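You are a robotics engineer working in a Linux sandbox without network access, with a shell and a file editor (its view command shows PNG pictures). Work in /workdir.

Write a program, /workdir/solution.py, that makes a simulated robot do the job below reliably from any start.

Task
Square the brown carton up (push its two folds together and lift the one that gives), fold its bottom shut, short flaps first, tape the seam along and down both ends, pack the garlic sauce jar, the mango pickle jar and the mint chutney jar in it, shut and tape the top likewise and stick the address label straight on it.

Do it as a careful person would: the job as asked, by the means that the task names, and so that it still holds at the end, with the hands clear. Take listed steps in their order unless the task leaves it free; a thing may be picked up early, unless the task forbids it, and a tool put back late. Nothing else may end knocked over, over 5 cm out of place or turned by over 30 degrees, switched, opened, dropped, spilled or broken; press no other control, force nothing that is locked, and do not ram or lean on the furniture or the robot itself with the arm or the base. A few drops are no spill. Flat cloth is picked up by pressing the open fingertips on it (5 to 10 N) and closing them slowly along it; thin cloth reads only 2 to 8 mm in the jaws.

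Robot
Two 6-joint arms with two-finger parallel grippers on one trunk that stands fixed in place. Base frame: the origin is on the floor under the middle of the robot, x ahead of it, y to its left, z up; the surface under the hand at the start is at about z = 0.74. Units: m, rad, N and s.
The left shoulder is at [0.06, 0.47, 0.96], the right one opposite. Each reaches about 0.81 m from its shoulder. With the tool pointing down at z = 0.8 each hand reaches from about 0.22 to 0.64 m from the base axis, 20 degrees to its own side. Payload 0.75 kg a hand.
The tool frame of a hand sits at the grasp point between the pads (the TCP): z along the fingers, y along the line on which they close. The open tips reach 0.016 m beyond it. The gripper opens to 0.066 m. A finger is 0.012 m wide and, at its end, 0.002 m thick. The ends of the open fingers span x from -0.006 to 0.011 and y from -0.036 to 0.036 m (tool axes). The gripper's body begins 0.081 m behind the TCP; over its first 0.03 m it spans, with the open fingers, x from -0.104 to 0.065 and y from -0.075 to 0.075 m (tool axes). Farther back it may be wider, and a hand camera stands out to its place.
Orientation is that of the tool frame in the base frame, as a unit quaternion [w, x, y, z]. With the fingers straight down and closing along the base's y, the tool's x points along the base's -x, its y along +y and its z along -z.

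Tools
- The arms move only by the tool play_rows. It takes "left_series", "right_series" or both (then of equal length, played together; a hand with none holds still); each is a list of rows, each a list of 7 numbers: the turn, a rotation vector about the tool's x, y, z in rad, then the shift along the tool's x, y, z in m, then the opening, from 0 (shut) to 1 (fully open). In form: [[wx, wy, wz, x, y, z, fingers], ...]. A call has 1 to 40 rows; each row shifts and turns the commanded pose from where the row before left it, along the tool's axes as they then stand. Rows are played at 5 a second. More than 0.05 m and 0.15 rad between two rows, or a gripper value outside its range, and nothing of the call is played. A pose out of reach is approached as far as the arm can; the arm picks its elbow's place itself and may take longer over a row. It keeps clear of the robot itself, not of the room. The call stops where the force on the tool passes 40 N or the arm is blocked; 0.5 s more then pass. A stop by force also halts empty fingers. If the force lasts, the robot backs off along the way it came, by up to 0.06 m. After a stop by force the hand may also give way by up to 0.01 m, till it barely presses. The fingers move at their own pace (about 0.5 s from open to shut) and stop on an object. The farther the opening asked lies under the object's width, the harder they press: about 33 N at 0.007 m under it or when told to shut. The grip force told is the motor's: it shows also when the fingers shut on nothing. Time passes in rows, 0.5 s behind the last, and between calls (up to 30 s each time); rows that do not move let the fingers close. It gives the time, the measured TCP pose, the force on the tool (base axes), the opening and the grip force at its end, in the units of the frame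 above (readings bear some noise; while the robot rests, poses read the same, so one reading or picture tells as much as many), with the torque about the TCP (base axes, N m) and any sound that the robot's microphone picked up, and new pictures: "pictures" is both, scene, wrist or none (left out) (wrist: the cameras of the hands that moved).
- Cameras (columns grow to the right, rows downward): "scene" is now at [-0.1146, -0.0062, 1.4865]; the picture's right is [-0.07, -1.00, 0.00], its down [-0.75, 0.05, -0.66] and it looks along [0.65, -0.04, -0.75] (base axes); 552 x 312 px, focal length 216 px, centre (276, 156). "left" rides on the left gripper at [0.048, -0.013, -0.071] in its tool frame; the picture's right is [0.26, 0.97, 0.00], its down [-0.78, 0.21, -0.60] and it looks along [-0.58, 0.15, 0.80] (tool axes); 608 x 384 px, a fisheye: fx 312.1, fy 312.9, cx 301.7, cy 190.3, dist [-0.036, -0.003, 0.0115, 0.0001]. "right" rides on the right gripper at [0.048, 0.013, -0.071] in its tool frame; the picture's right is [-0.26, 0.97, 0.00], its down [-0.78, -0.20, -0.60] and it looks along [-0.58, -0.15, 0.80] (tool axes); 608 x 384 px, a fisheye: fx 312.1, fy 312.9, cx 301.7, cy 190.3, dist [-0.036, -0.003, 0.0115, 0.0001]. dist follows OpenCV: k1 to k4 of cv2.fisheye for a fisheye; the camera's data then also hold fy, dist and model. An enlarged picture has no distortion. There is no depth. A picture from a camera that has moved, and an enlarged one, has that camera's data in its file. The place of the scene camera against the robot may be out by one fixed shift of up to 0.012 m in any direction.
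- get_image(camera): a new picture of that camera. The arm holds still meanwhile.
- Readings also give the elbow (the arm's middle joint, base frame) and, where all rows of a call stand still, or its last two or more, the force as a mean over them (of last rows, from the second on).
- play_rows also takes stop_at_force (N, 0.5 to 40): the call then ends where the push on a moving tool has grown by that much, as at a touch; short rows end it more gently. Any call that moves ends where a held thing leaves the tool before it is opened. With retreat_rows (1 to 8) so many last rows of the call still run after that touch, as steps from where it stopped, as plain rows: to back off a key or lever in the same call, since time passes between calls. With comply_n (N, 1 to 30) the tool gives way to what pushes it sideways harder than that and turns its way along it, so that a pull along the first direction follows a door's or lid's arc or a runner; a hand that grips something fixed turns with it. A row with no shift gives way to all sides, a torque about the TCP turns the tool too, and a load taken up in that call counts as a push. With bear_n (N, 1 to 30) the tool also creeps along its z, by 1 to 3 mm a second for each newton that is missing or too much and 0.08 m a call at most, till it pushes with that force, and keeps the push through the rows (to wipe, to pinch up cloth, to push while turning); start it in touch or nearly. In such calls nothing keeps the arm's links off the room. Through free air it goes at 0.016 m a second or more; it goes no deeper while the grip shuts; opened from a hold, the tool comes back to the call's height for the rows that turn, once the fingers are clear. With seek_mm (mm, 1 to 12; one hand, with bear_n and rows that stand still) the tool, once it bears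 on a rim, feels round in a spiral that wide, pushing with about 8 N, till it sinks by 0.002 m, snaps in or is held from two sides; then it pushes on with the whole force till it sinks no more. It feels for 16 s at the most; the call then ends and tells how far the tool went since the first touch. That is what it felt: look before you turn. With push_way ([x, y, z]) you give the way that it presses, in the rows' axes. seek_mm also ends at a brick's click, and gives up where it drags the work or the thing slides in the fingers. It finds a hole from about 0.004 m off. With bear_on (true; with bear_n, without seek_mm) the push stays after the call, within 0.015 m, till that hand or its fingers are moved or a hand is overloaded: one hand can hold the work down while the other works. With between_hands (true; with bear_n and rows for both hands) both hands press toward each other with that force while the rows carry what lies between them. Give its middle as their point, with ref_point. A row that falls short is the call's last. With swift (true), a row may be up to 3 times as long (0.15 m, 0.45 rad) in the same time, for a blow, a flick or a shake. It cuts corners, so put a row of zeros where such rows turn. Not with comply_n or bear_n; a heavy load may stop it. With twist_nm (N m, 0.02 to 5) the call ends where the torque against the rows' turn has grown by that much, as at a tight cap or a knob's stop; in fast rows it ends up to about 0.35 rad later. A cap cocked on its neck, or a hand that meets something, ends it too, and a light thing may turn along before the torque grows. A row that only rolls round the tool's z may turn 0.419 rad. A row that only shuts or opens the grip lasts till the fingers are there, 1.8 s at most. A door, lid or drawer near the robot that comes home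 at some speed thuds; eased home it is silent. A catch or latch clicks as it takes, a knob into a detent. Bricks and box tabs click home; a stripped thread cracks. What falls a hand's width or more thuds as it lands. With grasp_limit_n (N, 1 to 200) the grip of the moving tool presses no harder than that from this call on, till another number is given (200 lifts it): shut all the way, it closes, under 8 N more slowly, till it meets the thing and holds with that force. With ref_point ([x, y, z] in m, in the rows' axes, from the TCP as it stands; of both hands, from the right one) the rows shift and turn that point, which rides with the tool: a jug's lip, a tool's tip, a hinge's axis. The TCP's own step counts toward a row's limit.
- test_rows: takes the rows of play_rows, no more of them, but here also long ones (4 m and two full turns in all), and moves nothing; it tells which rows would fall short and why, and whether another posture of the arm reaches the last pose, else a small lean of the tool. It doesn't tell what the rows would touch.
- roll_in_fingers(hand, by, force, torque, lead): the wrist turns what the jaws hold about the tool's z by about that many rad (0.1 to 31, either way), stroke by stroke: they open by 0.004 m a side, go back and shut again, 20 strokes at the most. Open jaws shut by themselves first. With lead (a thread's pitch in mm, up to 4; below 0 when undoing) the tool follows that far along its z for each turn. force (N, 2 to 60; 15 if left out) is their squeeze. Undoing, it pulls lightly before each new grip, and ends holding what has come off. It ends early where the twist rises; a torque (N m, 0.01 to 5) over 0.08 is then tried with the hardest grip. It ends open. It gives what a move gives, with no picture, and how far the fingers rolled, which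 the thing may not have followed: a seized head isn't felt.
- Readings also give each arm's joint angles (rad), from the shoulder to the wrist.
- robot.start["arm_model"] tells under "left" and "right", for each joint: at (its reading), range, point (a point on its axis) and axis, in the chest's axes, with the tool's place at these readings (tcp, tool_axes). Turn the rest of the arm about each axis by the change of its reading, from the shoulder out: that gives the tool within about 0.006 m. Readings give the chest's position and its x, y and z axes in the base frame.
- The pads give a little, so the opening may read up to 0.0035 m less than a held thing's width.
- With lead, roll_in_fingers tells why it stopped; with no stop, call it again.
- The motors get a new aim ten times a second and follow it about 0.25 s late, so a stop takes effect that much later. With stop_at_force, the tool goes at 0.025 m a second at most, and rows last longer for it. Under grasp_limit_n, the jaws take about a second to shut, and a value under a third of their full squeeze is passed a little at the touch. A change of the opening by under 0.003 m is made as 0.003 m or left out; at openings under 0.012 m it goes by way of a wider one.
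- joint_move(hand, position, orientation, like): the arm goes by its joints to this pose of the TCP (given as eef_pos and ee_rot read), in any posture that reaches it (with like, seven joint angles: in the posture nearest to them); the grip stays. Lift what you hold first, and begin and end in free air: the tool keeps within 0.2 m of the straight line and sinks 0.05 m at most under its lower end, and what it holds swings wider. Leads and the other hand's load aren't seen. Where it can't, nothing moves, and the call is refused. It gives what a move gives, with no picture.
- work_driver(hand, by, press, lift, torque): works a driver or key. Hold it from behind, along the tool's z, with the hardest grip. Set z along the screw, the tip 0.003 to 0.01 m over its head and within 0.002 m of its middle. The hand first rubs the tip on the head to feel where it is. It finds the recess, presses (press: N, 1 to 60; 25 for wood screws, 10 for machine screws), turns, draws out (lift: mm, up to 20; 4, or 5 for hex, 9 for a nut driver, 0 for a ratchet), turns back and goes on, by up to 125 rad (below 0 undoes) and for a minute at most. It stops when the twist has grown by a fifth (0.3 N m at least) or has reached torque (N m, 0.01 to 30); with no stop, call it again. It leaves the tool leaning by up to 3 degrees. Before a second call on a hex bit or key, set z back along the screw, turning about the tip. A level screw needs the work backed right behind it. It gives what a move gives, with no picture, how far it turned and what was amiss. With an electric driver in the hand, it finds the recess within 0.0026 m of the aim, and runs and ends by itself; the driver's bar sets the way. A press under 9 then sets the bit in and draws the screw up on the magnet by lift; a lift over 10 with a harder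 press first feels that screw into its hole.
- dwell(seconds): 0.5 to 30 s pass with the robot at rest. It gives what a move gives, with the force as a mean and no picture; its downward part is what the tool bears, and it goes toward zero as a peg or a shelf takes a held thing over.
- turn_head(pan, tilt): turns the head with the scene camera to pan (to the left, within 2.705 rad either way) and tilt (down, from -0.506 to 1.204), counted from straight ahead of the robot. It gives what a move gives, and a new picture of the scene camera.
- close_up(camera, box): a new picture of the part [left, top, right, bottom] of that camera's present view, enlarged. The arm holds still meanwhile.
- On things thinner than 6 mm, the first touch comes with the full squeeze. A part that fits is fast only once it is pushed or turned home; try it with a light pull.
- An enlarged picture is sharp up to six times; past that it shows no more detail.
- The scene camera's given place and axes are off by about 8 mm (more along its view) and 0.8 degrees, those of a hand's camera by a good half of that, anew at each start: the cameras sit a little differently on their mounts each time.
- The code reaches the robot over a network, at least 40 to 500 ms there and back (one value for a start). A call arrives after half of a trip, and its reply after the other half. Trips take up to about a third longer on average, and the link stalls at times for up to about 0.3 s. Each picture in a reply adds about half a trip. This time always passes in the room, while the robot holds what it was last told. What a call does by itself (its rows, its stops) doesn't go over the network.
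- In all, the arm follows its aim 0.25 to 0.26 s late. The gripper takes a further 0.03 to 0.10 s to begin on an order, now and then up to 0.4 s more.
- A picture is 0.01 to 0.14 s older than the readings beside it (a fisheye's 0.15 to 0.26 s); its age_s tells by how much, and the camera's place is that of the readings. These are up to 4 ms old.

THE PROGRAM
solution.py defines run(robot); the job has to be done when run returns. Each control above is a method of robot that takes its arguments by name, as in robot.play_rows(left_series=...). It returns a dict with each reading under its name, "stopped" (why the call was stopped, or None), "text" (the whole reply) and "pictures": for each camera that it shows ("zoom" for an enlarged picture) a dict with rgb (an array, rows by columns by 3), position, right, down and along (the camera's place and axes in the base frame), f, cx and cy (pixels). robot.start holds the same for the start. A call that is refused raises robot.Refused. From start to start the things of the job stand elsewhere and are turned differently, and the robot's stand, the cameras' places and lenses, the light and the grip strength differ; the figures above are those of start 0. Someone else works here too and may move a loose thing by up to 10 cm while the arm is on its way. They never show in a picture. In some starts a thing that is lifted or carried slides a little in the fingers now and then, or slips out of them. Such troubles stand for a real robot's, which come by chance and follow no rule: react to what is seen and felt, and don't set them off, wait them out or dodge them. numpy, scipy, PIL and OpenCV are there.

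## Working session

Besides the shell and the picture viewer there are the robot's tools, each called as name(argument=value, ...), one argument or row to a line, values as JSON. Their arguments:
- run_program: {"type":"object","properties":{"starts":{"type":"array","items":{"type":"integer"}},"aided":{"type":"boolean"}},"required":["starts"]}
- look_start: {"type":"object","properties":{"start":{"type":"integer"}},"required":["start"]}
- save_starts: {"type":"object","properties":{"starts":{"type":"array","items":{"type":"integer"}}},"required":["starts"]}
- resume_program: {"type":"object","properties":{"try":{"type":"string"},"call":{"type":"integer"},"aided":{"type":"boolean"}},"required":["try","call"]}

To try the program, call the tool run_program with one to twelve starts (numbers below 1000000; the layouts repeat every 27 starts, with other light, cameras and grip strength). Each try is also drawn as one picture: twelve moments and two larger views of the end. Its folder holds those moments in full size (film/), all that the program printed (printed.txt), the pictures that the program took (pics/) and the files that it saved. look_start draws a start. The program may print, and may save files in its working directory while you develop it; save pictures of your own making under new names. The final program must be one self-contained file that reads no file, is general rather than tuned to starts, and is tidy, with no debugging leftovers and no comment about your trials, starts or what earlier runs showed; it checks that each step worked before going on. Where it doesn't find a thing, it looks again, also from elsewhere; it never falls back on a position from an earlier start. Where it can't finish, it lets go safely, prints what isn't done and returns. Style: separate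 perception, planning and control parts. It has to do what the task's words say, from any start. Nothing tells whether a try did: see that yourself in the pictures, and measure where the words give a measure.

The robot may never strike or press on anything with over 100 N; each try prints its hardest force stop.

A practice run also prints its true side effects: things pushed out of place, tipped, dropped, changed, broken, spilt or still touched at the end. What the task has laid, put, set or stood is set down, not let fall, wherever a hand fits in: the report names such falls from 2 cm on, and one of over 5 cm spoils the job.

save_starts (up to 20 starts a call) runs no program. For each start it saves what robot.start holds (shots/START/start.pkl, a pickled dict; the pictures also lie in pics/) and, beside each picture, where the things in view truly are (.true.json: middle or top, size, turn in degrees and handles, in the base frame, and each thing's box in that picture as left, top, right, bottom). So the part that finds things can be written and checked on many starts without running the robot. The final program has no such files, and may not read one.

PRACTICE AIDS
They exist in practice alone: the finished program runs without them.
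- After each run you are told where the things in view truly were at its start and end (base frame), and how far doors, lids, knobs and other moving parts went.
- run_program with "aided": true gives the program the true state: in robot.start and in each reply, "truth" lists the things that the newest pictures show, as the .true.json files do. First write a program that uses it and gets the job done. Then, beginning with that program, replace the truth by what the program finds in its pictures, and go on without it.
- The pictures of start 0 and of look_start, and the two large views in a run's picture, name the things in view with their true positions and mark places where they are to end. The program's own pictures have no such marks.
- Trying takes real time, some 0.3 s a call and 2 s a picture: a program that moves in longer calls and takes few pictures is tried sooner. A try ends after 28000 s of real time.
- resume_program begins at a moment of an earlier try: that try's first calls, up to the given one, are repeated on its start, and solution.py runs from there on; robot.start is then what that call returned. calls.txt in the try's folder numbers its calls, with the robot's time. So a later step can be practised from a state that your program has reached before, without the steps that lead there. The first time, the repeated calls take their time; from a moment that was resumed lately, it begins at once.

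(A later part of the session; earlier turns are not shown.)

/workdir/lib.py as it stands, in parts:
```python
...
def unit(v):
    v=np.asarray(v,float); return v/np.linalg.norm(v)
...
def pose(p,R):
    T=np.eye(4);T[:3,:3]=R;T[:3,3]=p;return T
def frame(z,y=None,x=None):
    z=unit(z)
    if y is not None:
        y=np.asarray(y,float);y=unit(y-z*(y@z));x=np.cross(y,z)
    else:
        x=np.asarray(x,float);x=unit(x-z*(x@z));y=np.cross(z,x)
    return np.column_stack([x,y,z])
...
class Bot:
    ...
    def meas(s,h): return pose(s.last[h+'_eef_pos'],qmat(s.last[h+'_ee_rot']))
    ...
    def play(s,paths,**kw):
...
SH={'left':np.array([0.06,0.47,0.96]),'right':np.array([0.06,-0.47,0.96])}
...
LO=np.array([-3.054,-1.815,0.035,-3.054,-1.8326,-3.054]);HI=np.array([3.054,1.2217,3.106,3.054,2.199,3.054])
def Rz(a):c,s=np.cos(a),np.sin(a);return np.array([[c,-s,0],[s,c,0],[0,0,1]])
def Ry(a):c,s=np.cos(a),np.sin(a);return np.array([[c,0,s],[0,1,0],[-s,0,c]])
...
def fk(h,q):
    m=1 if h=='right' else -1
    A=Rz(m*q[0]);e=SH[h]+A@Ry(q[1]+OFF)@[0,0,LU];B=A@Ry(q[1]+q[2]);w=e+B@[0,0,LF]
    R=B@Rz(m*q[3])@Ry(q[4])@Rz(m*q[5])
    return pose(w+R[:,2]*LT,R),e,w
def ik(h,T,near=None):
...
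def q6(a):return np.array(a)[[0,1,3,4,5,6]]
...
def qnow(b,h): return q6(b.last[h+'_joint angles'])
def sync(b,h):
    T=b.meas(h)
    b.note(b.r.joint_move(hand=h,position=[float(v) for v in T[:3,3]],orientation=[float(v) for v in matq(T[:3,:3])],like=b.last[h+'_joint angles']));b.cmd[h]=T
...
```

```bash
cd /workdir; cat runs/014_start0/solution.py; python3 -c "
import json
for t in json.load(open('shots/0/pics/000_scene.true.json'))['things']: print(t)
" 2>&1 | cut -c1-300
```

```text
import sys,time,pickle
sys.path.insert(0,'/workdir')
from lib import *
def run(robot):
    t0=time.time()
    b=Bot(robot)
    rng=np.random.default_rng(0)
    log=[]
    Q={h:q6(b.last[h+'_joint angles']) for h in('left','right')}
    for k in range(40):
        paths={};tq={}
        for h,m in(('left',1),('right',-1)):
            while True:
                if k%4==0:
                    p=np.array([rng.uniform(.3,.5),m*rng.uniform(.15,.3),rng.uniform(.95,1.1)])
                    z=unit(-Z+[rng.uniform(-.4,.8),-m*rng.uniform(-.3,1),0])
                    q=ik(h,pose(p,frame(z,y=[0,1,0])@Rz(rng.uniform(-1,1))))
                else:
                    q=Q[h]+rng.choice([-1,1],6)*rng.uniform(0.005,0.08,6)
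                if q is not None and (q>LO+.2).all() and (q<HI-.2).all() and q[4]>.4 and q[2]>.5:break
            tq[h]=q
        n=int(max(np.abs(tq[h]-Q[h]).sum() for h in Q)/0.12)+2
        paths={h:[(fk(h,Q[h]+(tq[h]-Q[h])*(i+1)/n)[0],1) for i in range(n)] for h in Q}
        r=b.play(paths)
        r2=b.note(robot.dwell(seconds=0.5))
        for h in Q:log.append((h,Q[h],tq[h],q6(r[h+'_joint angles']),q6(r2[h+'_joint angles']),r2[h+'_wrist_force'],r2[h+'_torque']))
        Q=tq
    pickle.dump(log,open('log.pkl','wb'))
    print(time.time()-t0)
{'name': 'brown carton', 'centre': [0.442, -0.068, 0.742], 'size': [0.21, 0.101, 0.004], 'yaw': -69.0, 'tilt': 0, 'foot_top_z': [0.74, 0.743]}
{'name': 'garlic sauce jar', 'centre': [0.42, 0.348, 0.782], 'size': [0.048, 0.048, 0.066], 'yaw': -90.0, 'tilt': 0, 'foot_top_z': [0.749, 0.815], 'box': [168, 169, 185, 186]}
{'name': 'brown carton inside', 'top': [0.401, -0.085, 0.813], 'size': [0.198, 0.128], 'yaw': -69.0}
{'name': 'mango pickle jar', 'centre': [0.42, 0.268, 0.782], 'size': [0.048, 0.048, 0.066], 'yaw': -90.0, 'tilt': 0, 'foot_top_z': [0.749, 0.815], 'box': [190, 167, 205, 186]}
{'name': 'mint chutney jar', 'centre': [0.42, 0.188, 0.782], 'size': [0.048, 0.048, 0.066], 'yaw': -90.0, 'tilt': 0, 'foot_top_z': [0.749, 0.815], 'box': [211, 166, 225, 185]}
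{'name': 'address label', 'centre': [0.56, 0.224, 0.815], 'size': [0.062, 0.1, 0.0], 'yaw': -101.0, 'tilt': 0, 'foot_top_z': [0.814, 0.816], 'box': [200, 136, 221, 154]}
{'name': 'brown carton left bottom flap', 'centre': [0.353, -0.066, 0.748], 'handles': [[0.336, -0.097, 0.749]], 'moves': 'turns', 'axis': [0.37, -0.93, 0.03], 'pivot': [0.386, -0.053, 0.748], 'now': 0.0, 'shut_open': [90.0, 0.0], 'box': [263, 178, 301, 204]}
{'name': 'brown carton front bottom flap', 'centre': [0.362, -0.1, 0.742], 'handles': [[0.324, -0.078, 0.742]], 'moves': 'turns', 'axis': [-0.37, 0.93, 0.0], 'pivot': [0.395, -0.087, 0.742], 'now': 0.0, 'shut_open': [90.0, 0.0], 'box': [263, 179, 316, 206]}
{'name': 'brown carton left wall', 'centre': [0.429, -0.036, 0.748], 'moves': 'turns', 'axis': [-0.93, -0.37, 0.0], 'pivot': [0.455, -0.101, 0.749], 'now': 2.0, 'shut_open': [90.0, 0.0], 'box': [253, 162, 293, 190]}
{'name': 'brown carton left top flap', 'centre': [0.506, -0.006, 0.748], 'handles': [[0.532, 0.004, 0.748]], 'moves': 'turns', 'axis': [-0.37, 0.93, -0.03], 'pivot': [0.473, -0.019, 0.748], 'now': 0.0, 'shut_open': [90.0, 0.0], 'box': [248, 151, 282, 173]}
{'name': 'brown carton front top flap', 'centre': [0.523, -0.037, 0.742], 'handles': [[0.548, -0.027, 0.742]], 'moves': 'turns', 'axis': [0.37, -0.93, 0.0], 'pivot': [0.489, -0.05, 0.742], 'now': 0.0, 'shut_open': [90.0, 0.0]}
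{'name': 'brown carton back bottom flap', 'centre': [0.413, -0.23, 0.751], 'handles': [[0.4, -0.272, 0.751]], 'moves': 'turns', 'axis': [0.37, -0.93, 0.0], 'pivot': [0.446, -0.217, 0.751], 'now': 0.0, 'shut_open': [90.0, 0.0], 'box': [294, 162, 344, 191]}
{'name': 'brown carton back wall', 'centre': [0.493, -0.199, 0.751], 'moves': 'turns', 'axis': [-0.93, -0.37, 0.0], 'pivot': [0.532, -0.296, 0.749], 'now': 178.0, 'shut_open': [90.0, 0.0], 'box': [282, 146, 335, 178]}
{'name': 'preserves board', 'centre': [0.42, 0.268, 0.744], 'size': [0.23, 0.11, 0.009], 'yaw': -90.0, 'tilt': 0, 'foot_top_z': [0.74, 0.749], 'box': [168, 169, 229, 195]}
{'name': 'brown carton back top flap', 'centre': [0.574, -0.167, 0.751], 'handles': [[0.599, -0.157, 0.751]], 'moves': 'turns', 'axis': [-0.37, 0.93, 0.0], 'pivot': [0.541, -0.18, 0.751], 'now': 0.0, 'shut_open': [90.0, 0.0], 'box': [276, 137, 321, 160]}
{'name': 'label feeder', 'centre': [0.592, 0.217, 0.777], 'size': [0.12, 0.118, 0.075], 'yaw': -101.0, 'tilt': 0, 'foot_top_z': [0.74, 0.815], 'box': [197, 130, 232, 160]}
```

```bash
cd /workdir; python3 -c "
import pickle,numpy as np
from lib import *
L=pickle.load(open('runs/014_start0/log.pkl','rb'))
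print(len(L),type(L[0]),L[0])
"
```

```text
80 <class 'tuple'> ('left', array([0.398, 0.045, 1.508, 0.   , 1.6  , 0.398]), array([ 0.3683,  0.4082,  1.5131,  0.717 ,  1.3662, -0.5456]), array([ 0.37 ,  0.4  ,  1.508,  0.707,  1.375, -0.538]), array([ 0.37 ,  0.401,  1.508,  0.707,  1.374, -0.538]), [-3.4, 1.2, 3.1], [0.16, 0.23, -0.24])
```

```bash
cd /workdir; cat > tmp/fr.py <<'E'
import pickle,numpy as np,sys
sys.path.insert(0,'/workdir')
from lib import *
for s in (0,1):
  L=pickle.load(open('runs/014_start%d/log.pkl'%s,'rb'))
  for h in('left','right'):
    D=[l for l in L if l[0]==h]
    print(s,h)
    for j in range(6):
        rows=[]
        for p,l in zip(D,D[1:]):
            mv=l[4][j]-p[4][j]
            if abs(mv)<0.004: continue
            T,e,w=fk(h,l[2]);sh=SH[h]
            rr=lambda P:np.hypot(*(P-sh)[:2])
            g=[0,rr(w),rr(w)-rr(e),0,np.hypot(*T[:2,2]),0][j]
            rows.append((np.sign(mv),(l[4][j]-l[2][j])*1e3,(l[3][j]-l[2][j])*1e3,g))
        rows=np.array(rows)
        out=''
        for sg in(1,-1):
            r=rows[rows[:,0]==sg]
            k=np.polyfit(r[:,3],r[:,1],1) if r[:,3].std()>0 else [0,r[:,1].mean()]
            out+=' | dir %+d n%2d e %5.1f sd %.1f (imm %5.1f) slope %5.1f res %.1f'%(sg,len(r),r[:,1].mean(),r[:,1].std(),r[:,2].mean(),k[0],(r[:,1]-np.polyval(k,r[:,3])).std())
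        print(j,out)
E
python3 tmp/fr.py
```

```text
0 left
0  | dir +1 n20 e   0.0 sd 3.5 (imm  -0.5) slope   0.0 res 3.5 | dir -1 n19 e   3.3 sd 3.3 (imm   3.8) slope   0.0 res 3.3
1  | dir +1 n18 e  -8.2 sd 4.3 (imm  -9.1) slope  11.5 res 4.3 | dir -1 n20 e  18.2 sd 6.8 (imm  19.2) slope  73.0 res 3.1
2  | dir +1 n16 e  -6.8 sd 3.4 (imm  -7.7) slope   1.5 res 3.4 | dir -1 n17 e   3.6 sd 4.9 (imm   5.3) slope -103.1 res 4.9
3  | dir +1 n21 e  -7.4 sd 4.6 (imm  -8.1) slope   0.0 res 4.6 | dir -1 n18 e  -1.4 sd 4.0 (imm  -0.7) slope   0.0 res 4.0
4  | dir +1 n25 e  -0.7 sd 4.4 (imm  -1.7) slope -12.2 res 4.0 | dir -1 n13 e   8.8 sd 3.3 (imm   9.9) slope  12.7 res 2.8
5  | dir +1 n23 e   0.1 sd 4.0 (imm  -0.6) slope   0.0 res 4.0 | dir -1 n14 e   1.8 sd 3.1 (imm   2.1) slope   0.0 res 3.1
0 right
0  | dir +1 n16 e -11.5 sd 5.5 (imm -12.2) slope   0.0 res 5.5 | dir -1 n22 e  -7.6 sd 4.5 (imm  -6.5) slope   0.0 res 4.5
1  | dir +1 n22 e -10.4 sd 5.2 (imm -11.4) slope  51.5 res 3.3 | dir -1 n12 e  15.9 sd 6.7 (imm  17.5) slope  77.0 res 3.5
2  | dir +1 n20 e  -8.5 sd 4.1 (imm -10.0) slope -11.2 res 4.1 | dir -1 n18 e   3.5 sd 7.8 (imm   5.3) slope -44.6 res 7.5
3  | dir +1 n18 e  11.6 sd 6.2 (imm  10.5) slope   0.0 res 6.2 | dir -1 n21 e  13.9 sd 4.2 (imm  14.8) slope   0.0 res 4.2
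4  | dir +1 n16 e   6.1 sd 5.1 (imm   4.9) slope  13.6 res 3.9 | dir -1 n21 e  11.5 sd 6.2 (imm  12.3) slope  14.3 res 5.2
5  | dir +1 n17 e -13.0 sd 5.1 (imm -14.2) slope   0.0 res 5.1 | dir -1 n21 e  -6.6 sd 6.2 (imm  -5.9) slope   0.0 res 6.2
1 left
0  | dir +1 n20 e  -1.9 sd 3.2 (imm  -2.8) slope   0.0 res 3.2 | dir -1 n19 e   2.4 sd 3.5 (imm   3.0) slope   0.0 res 3.5
1  | dir +1 n18 e  -9.1 sd 3.2 (imm  -9.9) slope  16.6 res 3.1 | dir -1 n20 e  16.5 sd 7.3 (imm  17.5) slope  79.7 res 2.9
2  | dir +1 n17 e  -4.7 sd 4.3 (imm  -5.7) slope  -8.7 res 4.2 | dir -1 n18 e   5.0 sd 3.0 (imm   6.7) slope  59.7 res 3.0
3  | dir +1 n20 e  -4.5 sd 5.6 (imm  -4.8) slope   0.0 res 5.6 | dir -1 n18 e   2.1 sd 3.9 (imm   3.4) slope   0.0 res 3.9
4  | dir +1 n26 e  -2.0 sd 3.5 (imm  -2.8) slope   5.7 res 3.4 | dir -1 n13 e   6.7 sd 3.5 (imm   7.7) slope  10.5 res 3.1
5  | dir +1 n24 e  -3.9 sd 5.3 (imm  -4.4) slope   0.0 res 5.3 | dir -1 n12 e   2.6 sd 4.7 (imm   2.8) slope   0.0 res 4.7
1 right
0  | dir +1 n16 e -10.4 sd 3.6 (imm -11.0) slope   0.0 res 3.6 | dir -1 n22 e  -6.4 sd 3.4 (imm  -5.5) slope   0.0 res 3.4
1  | dir +1 n23 e  -8.7 sd 7.5 (imm  -9.5) slope  70.3 res 5.2 | dir -1 n12 e  20.1 sd 6.5 (imm  21.8) slope  69.4 res 3.8
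2  | dir +1 n19 e  -4.9 sd 7.2 (imm  -7.0) slope -42.7 res 6.9 | dir -1 n19 e   3.8 sd 9.9 (imm   4.8) slope -26.9 res 9.8
3  | dir +1 n18 e  14.9 sd 7.7 (imm  13.3) slope   0.0 res 7.7 | dir -1 n20 e  15.3 sd 3.2 (imm  15.8) slope   0.0 res 3.2
4  | dir +1 n16 e   0.2 sd 4.3 (imm  -0.6) slope   8.4 res 3.9 | dir -1 n21 e   9.2 sd 5.2 (imm  10.3) slope   7.8 res 4.8
5  | dir +1 n16 e -14.1 sd 7.7 (imm -15.2) slope   0.0 res 7.7 | dir -1 n22 e  -8.8 sd 5.5 (imm  -7.3) slope   0.0 res 5.5
```

```bash
cd /workdir
cat > solution.py <<'E'
import sys,time,pickle
sys.path.insert(0,'/workdir')
from lib import *
def run(robot):
    t0=time.time()
    b=Bot(robot)
    sync(b,'left');sync(b,'right')
    rng=np.random.default_rng(int(robot.start['left_eef_pos'][0]*1e4))
    log=[]
    Q={h:ik(h,b.cmd[h],qnow(b,h)) for h in('left','right')}
    for k in range(100):
        paths={};tq={}
        for h,m in(('left',1),('right',-1)):
            while True:
                if k%5==0:
                    p=np.array([rng.uniform(.28,.52),m*rng.uniform(.12,.4),rng.uniform(.93,1.1)])
                    z=unit(-Z+[rng.uniform(-.4,1.2),-m*rng.uniform(-.3,2.5),0])
                    q=ik(h,pose(p,frame(z,y=[0,1,0])@Rz(rng.uniform(-1,1))))
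                else:
                    q=Q[h]+rng.choice([-1,1],6)*rng.uniform(0.03,0.07,6)
                if q is not None and (q>LO+.2).all() and (q<HI-.2).all() and q[4]>.4 and q[2]>.5:
                    P=fk(h,q)[0][:3,3]
                    if P[2]>0.9 and m*P[1]>0.1 and P[0]<0.55:break
            tq[h]=q
        n=int(max(np.abs(tq[h]-Q[h]).sum() for h in Q)/0.12)+1
        paths={h:[(fk(h,Q[h]+(tq[h]-Q[h])*(i+1)/n)[0],1) for i in range(n)] for h in Q}
        r=b.play(paths)
        for h in Q:log.append((h,Q[h],tq[h],q6(r[h+'_joint angles']),b.meas(h),r[h+'_wrist_force'],r[h+'_torque']))
        Q=tq
    pickle.dump(log,open('log.pkl','wb'))
    print(time.time()-t0)
E
```

```text
(no output)
```

run_program(
  starts=[0,1,2],
  aided=true,
)

```text
start 0: the program ran to its end; ended at 262 s after 109 calls; force stops 0; side effects: none; picture: runs/018_start0/film.png
truly, at the start (base frame, m): brown carton middle [0.442, -0.068, 0.742], turned -69.0 degrees; garlic sauce jar middle [0.42, 0.348, 0.782], turned -90.0 degrees; brown carton inside top [0.401, -0.085, 0.813], turned -69.0 degrees; mango pickle jar middle [0.42, 0.268, 0.782], turned -90.0 degrees; mint chutney jar middle [0.42, 0.188, 0.782], turned -90.0 degrees; address label middle [0.56, 0.224, 0.815], turned -101.0 degrees; brown carton left bottom flap middle [0.353, -0.066, 0.748], turned to 0.0 degrees (shut 90.0, open 0.0); brown carton front bottom flap middle [0.362, -0.1, 0.742], turned to 0.0 degrees (shut 90.0, open 0.0); brown carton left wall middle [0.429, -0.036, 0.748], turned to 2.0 degrees (shut 90.0, open 0.0); brown carton left top flap middle [0.506, -0.006, 0.748], turned to 0.0 degrees (shut 90.0, open 0.0); brown carton front top flap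 middle [0.523, -0.037, 0.742], turned to 0.0 degrees (shut 90.0, open 0.0); brown carton back bottom flap middle [0.413, -0.23, 0.751], turned to 0.0 degrees (shut 90.0, open 0.0); brown carton back wall middle [0.493, -0.199, 0.751], turned to 178.0 degrees (shut 90.0, open 0.0); preserves board middle [0.42, 0.268, 0.744], turned -90.0 degrees; brown carton back top flap middle [0.574, -0.167, 0.751], turned to 0.0 degrees (shut 90.0, open 0.0); label feeder middle [0.592, 0.217, 0.777], turned -101.0 degrees
truly, at the end (base frame, m): brown carton middle [0.442, -0.068, 0.742], turned -69.0 degrees; garlic sauce jar middle [0.42, 0.348, 0.782], turned -90.0 degrees; brown carton inside top [0.401, -0.085, 0.813], turned -69.0 degrees; mango pickle jar middle [0.42, 0.268, 0.782], turned -90.0 degrees; mint chutney jar middle [0.42, 0.188, 0.782], turned -90.0 degrees; address label middle [0.56, 0.224, 0.815], turned -101.0 degrees; brown carton back bottom flap middle [0.413, -0.23, 0.751], turned to 0.0 degrees (shut 90.0, open 0.0); preserves board middle [0.42, 0.268, 0.744], turned -90.0 degrees; brown carton front bottom flap middle [0.362, -0.1, 0.742], turned to 0.0 degrees (shut 90.0, open 0.0); brown carton back wall middle [0.493, -0.199, 0.751], turned to 178.0 degrees (shut 90.0, open 0.0); brown carton left bottom flap middle [0.353, -0.066, 0.748], turned to 0.0 degrees (shut 90.0, open 0.0); brown carton left wall middle [0.429, -0.036, 0.748], turned to 2.0 degrees (shut 90.0, open 0.0); red tape gun middle [0.477, -0.486, 0.769], turned 16.0 degrees; brown carton back top flap middle [0.574, -0.167, 0.751], turned to 0.0 degrees (shut 90.0, open 0.0); label feeder middle [0.592, 0.217, 0.777], turned -101.0 degrees; brown carton front top flap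 middle [0.523, -0.037, 0.742], turned to 0.0 degrees (shut 90.0, open 0.0)
truly, parts that move: brown carton left bottom flap turns from 90 (shut) to 0 (open) degrees: 0 at the start, 0 to 0 on the way, 0 at the end; brown carton front bottom flap turns from 90 (shut) to 0 (open) degrees: 0 at the start, 0 to 0 on the way, 0 at the end; brown carton left wall turns from 90 (shut) to 0 (open) degrees: 2 at the start, 2 to 2 on the way, 2 at the end; brown carton left top flap turns from 90 (shut) to 0 (open) degrees: 0 at the start, 0 to 0 on the way, 0 at the end; brown carton front top flap turns from 90 (shut) to 0 (open) degrees: 0 at the start, 0 to 0 on the way, 0 at the end; brown carton back bottom flap turns from 90 (shut) to 0 (open) degrees: 0 at the start, 0 to 0 on the way, 0 at the end; brown carton back wall turns from 90 (shut) to 0 (open) degrees: 178 at the start, 178 to 178 on the way, 178 at the end; brown carton back top flap turns from 90 (shut) to 0 (open) degrees: 0 at the start, 0 to 0 on the way, 0 at the end
370.7723708152771

start 1: the program ran to its end; ended at 278 s after 111 calls; force stops 0; side effects: none; picture: runs/018_start1/film.png
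truly, at the start (base frame, m): brown carton middle [0.475, -0.11, 0.742], turned -97.0 degrees; garlic sauce jar middle [0.437, 0.245, 0.782], turned -115.0 degrees; brown carton inside top [0.431, -0.105, 0.813], turned -97.0 degrees; mango pickle jar middle [0.403, 0.172, 0.782], turned -115.0 degrees; mint chutney jar middle [0.369, 0.1, 0.782], turned -115.0 degrees; address label middle [0.591, 0.178, 0.815], turned -105.0 degrees; preserves board middle [0.403, 0.172, 0.744], turned -115.0 degrees; label feeder middle [0.623, 0.169, 0.777], turned -105.0 degrees; brown carton left bottom flap middle [0.397, -0.065, 0.748], turned to 0.0 degrees (shut 90.0, open 0.0); brown carton front bottom flap middle [0.389, -0.1, 0.742], turned to 0.0 degrees (shut 90.0, open 0.0); brown carton back bottom flap middle [0.372, -0.238, 0.751], turned to 0.0 degrees (shut 90.0, open 0.0); brown carton left wall middle [0.479, -0.075, 0.748], turned to 2.0 degrees (shut 90.0, open 0.0); red napkin middle [0.628, 0.426, 0.755], its own corners [[0.659, 0.46, 0.741], [0.709, 0.41, 0.741], [0.672, 0.348, 0.741], [0.536, 0.502, 0.741]], 32% lying open; brown carton back wall middle [0.458, -0.249, 0.751], turned to 178.0 degrees (shut 90.0, open 0.0); brown carton left top flap middle [0.561, -0.085, 0.748], turned to 0.0 degrees (shut 90.0, open 0.0); brown carton front top flap middle [0.561, -0.121, 0.742], turned to 0.0 degrees (shut 90.0, open 0.0)
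truly, at the end (base frame, m): brown carton middle [0.475, -0.11, 0.742], turned -97.0 degrees; garlic sauce jar middle [0.437, 0.245, 0.782], turned -115.0 degrees; brown carton inside top [0.431, -0.105, 0.813], turned -97.0 degrees; mango pickle jar middle [0.403, 0.172, 0.782], turned -115.0 degrees; mint chutney jar middle [0.369, 0.1, 0.782], turned -115.0 degrees; address label middle [0.591, 0.178, 0.815], turned -105.0 degrees; brown carton right bottom flap middle [0.372, -0.274, 0.744], turned to -0.0 degrees (shut 90.0, open 0.0); brown carton back bottom flap middle [0.372, -0.238, 0.751], turned to 0.0 degrees (shut 90.0, open 0.0); brown carton right wall middle [0.454, -0.284, 0.744], turned to 2.0 degrees (shut 90.0, open 0.0); brown carton back wall middle [0.458, -0.249, 0.751], turned to 178.0 degrees (shut 90.0, open 0.0); red tape gun middle [0.459, -0.518, 0.769], turned 26.0 degrees; preserves board middle [0.403, 0.172, 0.744], turned -115.0 degrees; brown carton right top flap middle [0.536, -0.294, 0.744], turned to -0.0 degrees (shut 90.0, open 0.0); brown carton back top flap middle [0.544, -0.259, 0.751], turned to 0.0 degrees (shut 90.0, open 0.0); brown carton front bottom flap middle [0.389, -0.1, 0.742], turned to 0.0 degrees (shut 90.0, open 0.0); label feeder middle [0.623, 0.169, 0.777], turned -105.0 degrees
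truly, parts that move: brown carton left bottom flap turns from 90 (shut) to 0 (open) degrees: 0 at the start, 0 to 0 on the way, 0 at the end; brown carton front bottom flap turns from 90 (shut) to 0 (open) degrees: 0 at the start, 0 to 0 on the way, 0 at the end; brown carton back bottom flap turns from 90 (shut) to 0 (open) degrees: 0 at the start, 0 to 0 on the way, 0 at the end; brown carton left wall turns from 90 (shut) to 0 (open) degrees: 2 at the start, 2 to 2 on the way, 2 at the end; brown carton back wall turns from 90 (shut) to 0 (open) degrees: 178 at the start, 178 to 178 on the way, 178 at the end; brown carton left top flap turns from 90 (shut) to 0 (open) degrees: 0 at the start, 0 to 0 on the way, 0 at the end; brown carton front top flap turns from 90 (shut) to 0 (open) degrees: 0 at the start, 0 to 0 on the way, 0 at the end; brown carton back top flap turns from 90 (shut) to 0 (open) degrees: 0 at the start, 0 to 0 on the way, 0 at the end
389.9685924053192

start 2: the program ran to its end; ended at 258 s after 108 calls; force stops 0; side effects: none; picture: runs/018_start2/film.png
truly, at the start (base frame, m): brown carton middle [0.498, -0.118, 0.742], turned -84.0 degrees; garlic sauce jar middle [0.422, 0.124, 0.782], turned 80.0 degrees; brown carton inside top [0.453, -0.123, 0.813], turned -84.0 degrees; mango pickle jar middle [0.435, 0.202, 0.782], turned 80.0 degrees; mint chutney jar middle [0.449, 0.281, 0.782], turned 80.0 degrees; address label middle [0.618, 0.12, 0.815], turned -68.0 degrees; preserves board middle [0.435, 0.202, 0.744], turned 80.0 degrees; brown carton left bottom flap middle [0.412, -0.092, 0.748], turned to 0.0 degrees (shut 90.0, open 0.0); brown carton front bottom flap middle [0.412, -0.127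, 0.742], turned to 0.0 degrees (shut 90.0, open 0.0); brown carton left wall middle [0.494, -0.083, 0.748], turned to 2.0 degrees (shut 90.0, open 0.0); label feeder middle [0.649, 0.132, 0.777], turned -68.0 degrees; brown carton back bottom flap middle [0.426, -0.266, 0.751], turned to 0.0 degrees (shut 90.0, open 0.0); brown carton left top flap middle [0.576, -0.075, 0.748], turned to 0.0 degrees (shut 90.0, open 0.0); brown carton back wall middle [0.512, -0.257, 0.751], turned to 178.0 degrees (shut 90.0, open 0.0); brown carton front top flap middle [0.584, -0.11, 0.742], turned to 0.0 degrees (shut 90.0, open 0.0)
truly, at the end (base frame, m): brown carton middle [0.498, -0.118, 0.742], turned -84.0 degrees; garlic sauce jar middle [0.422, 0.124, 0.782], turned 80.0 degrees; brown carton inside top [0.453, -0.123, 0.813], turned -84.0 degrees; mango pickle jar middle [0.435, 0.202, 0.782], turned 80.0 degrees; mint chutney jar middle [0.449, 0.281, 0.782], turned 80.0 degrees; address label middle [0.618, 0.12, 0.815], turned -68.0 degrees; brown carton right wall middle [0.515, -0.293, 0.744], turned to 2.0 degrees (shut 90.0, open 0.0); brown carton back wall middle [0.512, -0.257, 0.751], turned to 178.0 degrees (shut 90.0, open 0.0); preserves board middle [0.435, 0.202, 0.744], turned 80.0 degrees; brown carton back bottom flap middle [0.426, -0.266, 0.751], turned to 0.0 degrees (shut 90.0, open 0.0); red tape gun middle [0.524, -0.509, 0.769], turned 11.0 degrees; brown carton right top flap middle [0.597, -0.284, 0.744], turned to -0.0 degrees (shut 90.0, open 0.0); brown carton back top flap middle [0.598, -0.249, 0.751], turned to 0.0 degrees (shut 90.0, open 0.0); brown carton front bottom flap middle [0.412, -0.127, 0.742], turned to 0.0 degrees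 (shut 90.0, open 0.0); brown carton front top flap middle [0.584, -0.11, 0.742], turned to 0.0 degrees (shut 90.0, open 0.0); brown carton left wall middle [0.494, -0.083, 0.748], turned to 2.0 degrees (shut 90.0, open 0.0)
truly, parts that move: brown carton left bottom flap turns from 90 (shut) to 0 (open) degrees: 0 at the start, 0 to 0 on the way, 0 at the end; brown carton front bottom flap turns from 90 (shut) to 0 (open) degrees: 0 at the start, 0 to 0 on the way, 0 at the end; brown carton left wall turns from 90 (shut) to 0 (open) degrees: 2 at the start, 2 to 2 on the way, 2 at the end; brown carton back bottom flap turns from 90 (shut) to 0 (open) degrees: 0 at the start, 0 to 0 on the way, 0 at the end; brown carton left top flap turns from 90 (shut) to 0 (open) degrees: 0 at the start, 0 to 0 on the way, 0 at the end; brown carton back wall turns from 90 (shut) to 0 (open) degrees: 178 at the start, 178 to 178 on the way, 178 at the end; brown carton front top flap turns from 90 (shut) to 0 (open) degrees: 0 at the start, 0 to 0 on the way, 0 at the end; brown carton back top flap turns from 90 (shut) to 0 (open) degrees: 0 at the start, 0 to 0 on the way, 0 at the end
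358.07056164741516
```

```bash
cd /workdir; cat > tmp/fr.py <<'E'
import pickle,numpy as np,sys
sys.path.insert(0,'/workdir')
from lib import *
def feat(h,q):
    T,e,w=fk(h,q);sh=SH[h];m=1 if h=='right' else -1
    rad=np.array([np.cos(m*q[0]),np.sin(m*q[0]),0])
    re,rw,rt=(e-sh)@rad,(w-e)@rad,T[:3,2]@rad
    A=Rz(m*q[0])@Ry(q[1]+q[2]);ax3=A[:,2];ax4=(A@Rz(m*q[3]))[:,1]
    tz=np.cross(T[:3,2],-Z)
    return [[],[re,rw,rt],[rw,rt],[m*tz@ax3],[tz@ax4],[]]
for s in (0,1,2):
  L=pickle.load(open('runs/018_start%d/log.pkl'%s,'rb'))
  for h in('left','right'):
    D=[l for l in L if l[0]==h]
    print(s,h,'fk err',np.round(np.std([fk(h,l[3])[0][:3,3]-l[4][:3,3] for l in D],0)*1e3,1),np.round(np.mean([fk(h,l[3])[0][:3,3]-l[4][:3,3] for l in D],0)*1e3,1))
    for j in range(6):
        X=[];y=[]
        for p,l in zip(D,D[1:]):
            mv=l[3][j]-p[3][j]
            if abs(mv)<0.004: continue
            f=[1]+feat(h,l[2])[j];sg=-np.sign(mv)
            X.append(f+[sg*v for v in f]);y.append((l[3][j]-l[2][j])*1e3)
        X=np.array(X);y=np.array(y);k=np.linalg.lstsq(X,y,rcond=None)[0];n=len(k)//2
        print(' ',j,'bias',np.round(k[:n],1),'fric',np.round(k[n:],1),'res %.1f'%(y-X@k).std())
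E
python3 tmp/fr.py
```

```text
0 left fk err [0.3 0.3 0.3] [ 0.3 -0.1 -0. ]
  0 bias [1.1] fric [3.1] res 2.8
  1 bias [ 8.3 61.4 28.3  2.6] fric [ 6.5 20.9 26.3 -0.4] res 3.2
  2 bias [-5.  23.8  4.4] fric [ 11.4 -10.5  -0. ] res 4.4
  3 bias [0.6 7.9] fric [4.3 0.4] res 4.4
  4 bias [0.5 4.1] fric [5.6 1.2] res 3.9
  5 bias [-0.9] fric [3.2] res 5.5
0 right fk err [0.3 0.3 0.3] [ 0.3  0.1 -0. ]
  0 bias [1.8] fric [2.3] res 3.9
  1 bias [-12.5  77.3  98.4   6. ] fric [ 4.5 17.8 35.7  0.9] res 3.7
  2 bias [  4.4 -12.8   5.1] fric [6.5 6.1 3.3] res 5.2
  3 bias [-1.6  8.2] fric [ 3.  -1.9] res 5.1
  4 bias [-0.8  1.4] fric [4.7 2.3] res 4.3
  5 bias [1.4] fric [5.2] res 5.8
1 left fk err [0.2 0.3 0.4] [ 0.3 -0.  -0.1]
  0 bias [3.7] fric [4.] res 3.5
  1 bias [ 3.6 46.5 42.   4.3] fric [10.6 31.6  9.8 -1.1] res 3.7
  2 bias [ 1.2  9.2 -0.1] fric [ 8.  -1.9 -0.5] res 4.2
  3 bias [-0.5  4.3] fric [ 2.9 -2.3] res 5.0
  4 bias [-0.6  8.2] fric [ 3.3 -0.4] res 3.7
  5 bias [-0.] fric [3.2] res 6.4
1 right fk err [0.2 0.3 0.4] [ 0.4  0.1 -0.1]
  0 bias [3.2] fric [2.7] res 3.1
  1 bias [-6.  72.  68.8  4.3] fric [12.9 22.7 10.5  0.7] res 3.6
  2 bias [  7.3 -13.8  -1.4] fric [ 19.6 -47.6  -1.9] res 4.9
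  3 bias [-3.2  4.8] fric [ 4.  -0.1] res 5.3
  4 bias [-1.1  9.5] fric [ 5.  -0.6] res 4.3
  5 bias [3.2] fric [2.8] res 6.0
2 left fk err [0.3 0.3 0.4] [ 0.3 -0.2 -0.1]
  0 bias [2.5] fric [2.9] res 3.3
  1 bias [ 9.  71.4 -6.9  5.3] fric [-5.2 37.2 74.3  0.6] res 4.0
  2 bias [ 4.  29.3 -8. ] fric [ 8.5  6.7 -4.5] res 5.2
  3 bias [-0.6  4.6] fric [ 3.  -0.7] res 4.3
  4 bias [-1.1  9.5] fric [ 5.7 -1.1] res 4.1
  5 bias [0.4] fric [2.7] res 5.7
2 right fk err [0.2 0.3 0.3] [0.3 0.1 0. ]
  0 bias [0.7] fric [3.5] res 2.2
  1 bias [ 7.6 67.5 22.1  3.9] fric [16.  29.   1.4  0.6] res 1.9
  2 bias [-11.   65.1   2.3] fric [ 9.9 -8.9  0.5] res 2.9
  3 bias [2.1 6.9] fric [ 2.3 -1.7] res 3.8
  4 bias [-0.3  3.6] fric [ 4.5 -1.5] res 2.8
  5 bias [-3.2] fric [4.1] res 4.6
```

```bash
cd /workdir; cat > tmp/fr2.py <<'E'
import pickle,numpy as np,sys
sys.path.insert(0,'/workdir')
from lib import *
L=pickle.load(open('runs/018_start0/log.pkl','rb'))
D=[l for l in L if l[0]=='right']
for i,(p,l) in enumerate(list(zip(D,D[1:]))[:32]):
    mv=l[3]-p[3];e=(l[3]-l[2])*1e3
    print(i+1,' '.join('%5d%s%3d'%(m*1e3,'|',x) for m,x in zip(mv,e)),np.round((l[4][:3,3]-fk('right',l[2])[0][:3,3])*1e3,1))
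E
python3 tmp/fr2.py; head -12 runs/018_start0/calls.txt
```

```text
1   -28|  1    18|  1   -12| 14   -56|  1    51| -7    20| -9 [-2.7 -1.3 -4.7]
2   -57| -2   -36| 30    20| -4    52|-13   -37|  6    64| -5 [ -0.8  -1.  -10.2]
3   -35|  0    19|  3   -17| 11   -32| -1    27|  0   -25|  2 [-3.6 -1.5 -4.4]
4    30| -4    54|  0    32| -2   -52| -1   -37|  2   -70|  1 [ 1.  -1.   0.5]
5  -119|  7     2| 35  -676|  8  -883| -1   102|  0  -647|  5 [  0.1   2.7 -18.6]
6    55|  0   -61| 42    23| -8   -55|  4   -28|  7    54| -8 [  4.2   1.5 -15.5]
7    44| -2    34|  7    36| -4   -35|  2    49| -5    61| -4 [ 2.3  0.6 -0.7]
8    46| -1    50|  7   -28| 15    53| -6    36| -7    64| -6 [-1.4 -2.5 -8.4]
9   -55|  3    53|  4    14| -2   -33| -2    69| -5    57| -2 [ 1.1  1.4 -1.4]
10   449| -2   204|  3  -664| 16    38| -5   559| -6  1529| -4 [ 1.1 -1.5 -7. ]
11    65| -3   -22| 40   -40| 17   -36|  1   -47| -1   -42| -1 [  4.2   2.6 -23.4]
12    43| -3   -48| 36   -32| 19   -39|  0   -66| -1   -35|  2 [  5.4   3.  -23.4]
13   -38| -1   -66| 34   -52| 22   -40|  6    54| -3    43|-10 [  4.7   5.6 -21.5]
14    46| -6   -74| 21   -25| 38    28| -4    36|-21   -43| -2 [  8.9   4.9 -19.5]
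15  -667|  0  -402| 29  1381| -8   917|-10 -1010| 13  -906|  4 [ 1.5  0.8 -9. ]
16   -50|  2   -35| 33    60|-14    52|-10    52|  1    40| -4 [ 4.3  0.8 -7.9]
17    60| -2     5| -1   -22| 14    44| -9    63|  0    56| -5 [-2.7 -2.4 -6.6]
18   -54|  2    67|  0   -40| 12    58|-15    69|  0   -42|  5 [-4.4 -0.4 -7.2]
19   -48|  3    28| -1    46| -2    44| -5    62| -4   -37|  0 [-0.3 -0.1 -0.3]
20    43| -4  -192| 28  -257| 10 -1093|  2   232| -4   503| -9 [  1.4  -0.5 -11.8]
21    66| -4   -46| 25   -44| 14    27| -6    40| -6   -39|  3 [  2.2  -2.1 -12.7]
22    57| -1    13|  3    20| -4   -48|  0   -50|  4   -48|  6 [ 0.1 -0.3  0.7]
23    35| -4    53| -2   -13| 16   -41|  0    46| -4    22| -7 [-2.6 -2.  -4.7]
24    46|  0   -22| 26   -54| 12    28| -4   -46|  2    42|  2 [  0.6  -0.4 -13.5]
25   385| -3   290|  0   482| -1  1791| -5  -703|  4  -790|  1 [ 0.8 -0.4  0.6]
26   -43|  3    69|  1   -40| 16    64| -8   -48|  3   -48|  1 [-6.1 -2.2 -6.5]
27    53| -1    -9| 41   -52| 14    90| 17   -32|  6     8|-25 [ -0.9  -1.4 -23.3]
28   -53| -1   -61| 27   -42| 16    20|-21   -71|  0   -14| 18 [ -2.   -1.6 -21.1]
29   -57|  1    32|  4    20| -5    80|-10    39| -6   -64|  8 [ 0.8  0.5 -0.7]
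30  -788|  2   103|  4    -7|  9 -1007| -4   428| -3 -1513|  6 [-3.9  1.1 -4.8]
31    47|  1   -25| 30    19| -6    58|-13   -42|  0   -57| 11 [ -0.6   0.  -10.5]
32    34|  4   -28| 32   -44|  9    44|-10    47| -9   -44|  6 [ -2.5   0.5 -17.1]
1 0.9 s joint_move
2 1.7 s joint_move
3 10.5 s play_rows
4 12.4 s play_rows
5 13.7 s play_rows
6 14.9 s play_rows
7 16.2 s play_rows
8 17.5 s play_rows
9 22.4 s play_rows
10 23.6 s play_rows
11 24.9 s play_rows
12 26.2 s play_rows
```

```bash
cd /workdir; cat >> tmp/fr.py <<'E'
print('pooled')
for j in range(6):
    X=[];y=[]
    for s in (0,1,2):
      L=pickle.load(open('runs/018_start%d/log.pkl'%s,'rb'))
      for h in('left','right'):
        D=[l for l in L if l[0]==h]
        for p,l in zip(D,D[1:]):
            mv=l[3][j]-p[3][j]
            if abs(mv)<0.004 or l[2][2]<0.7: continue
            f=[1]+feat(h,l[2])[j];sg=-np.sign(mv)
            X.append(f+[sg*v for v in f]+[l[2][j]]);y.append((l[3][j]-l[2][j])*1e3)
    X=np.array(X);y=np.array(y);w=np.ones(len(y))
    for _ in range(5):
        k=np.linalg.lstsq(X*w[:,None],y*w,rcond=None)[0];r=y-X@k;w=1/np.sqrt(1+(r/3)**2)
    n=len(k)//2
    print(' ',j,'bias',np.round(k[:n],1),'fric',np.round(k[n:-1],1),'q',round(k[-1],1),'res %.1f mad %.1f'%(r.std(),np.median(abs(r))*1.48))
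E
python3 tmp/fr.py | sed -n '/pooled/,$p'
```

```text
pooled
  0 bias [2.] fric [3.1] q -0.3 res 3.4 mad 3.0
  1 bias [ -6.9 219.6  41.4   4.4] fric [10.4 28.  15.7  0.1] q -47.0 res 4.7 mad 3.8
  2 bias [-4.1 27.9  0.7] fric [ 10.8 -11.6   0.2] q 0.6 res 5.7 mad 4.7
  3 bias [-0.6  5.7] fric [ 3.4 -1. ] q -0.3 res 5.0 mad 3.6
  4 bias [0.6 5.9] fric [ 4.7 -0.3] q -1.1 res 4.2 mad 4.0
  5 bias [-0.1] fric [3.4] q 0.2 res 6.1 mad 5.3
```

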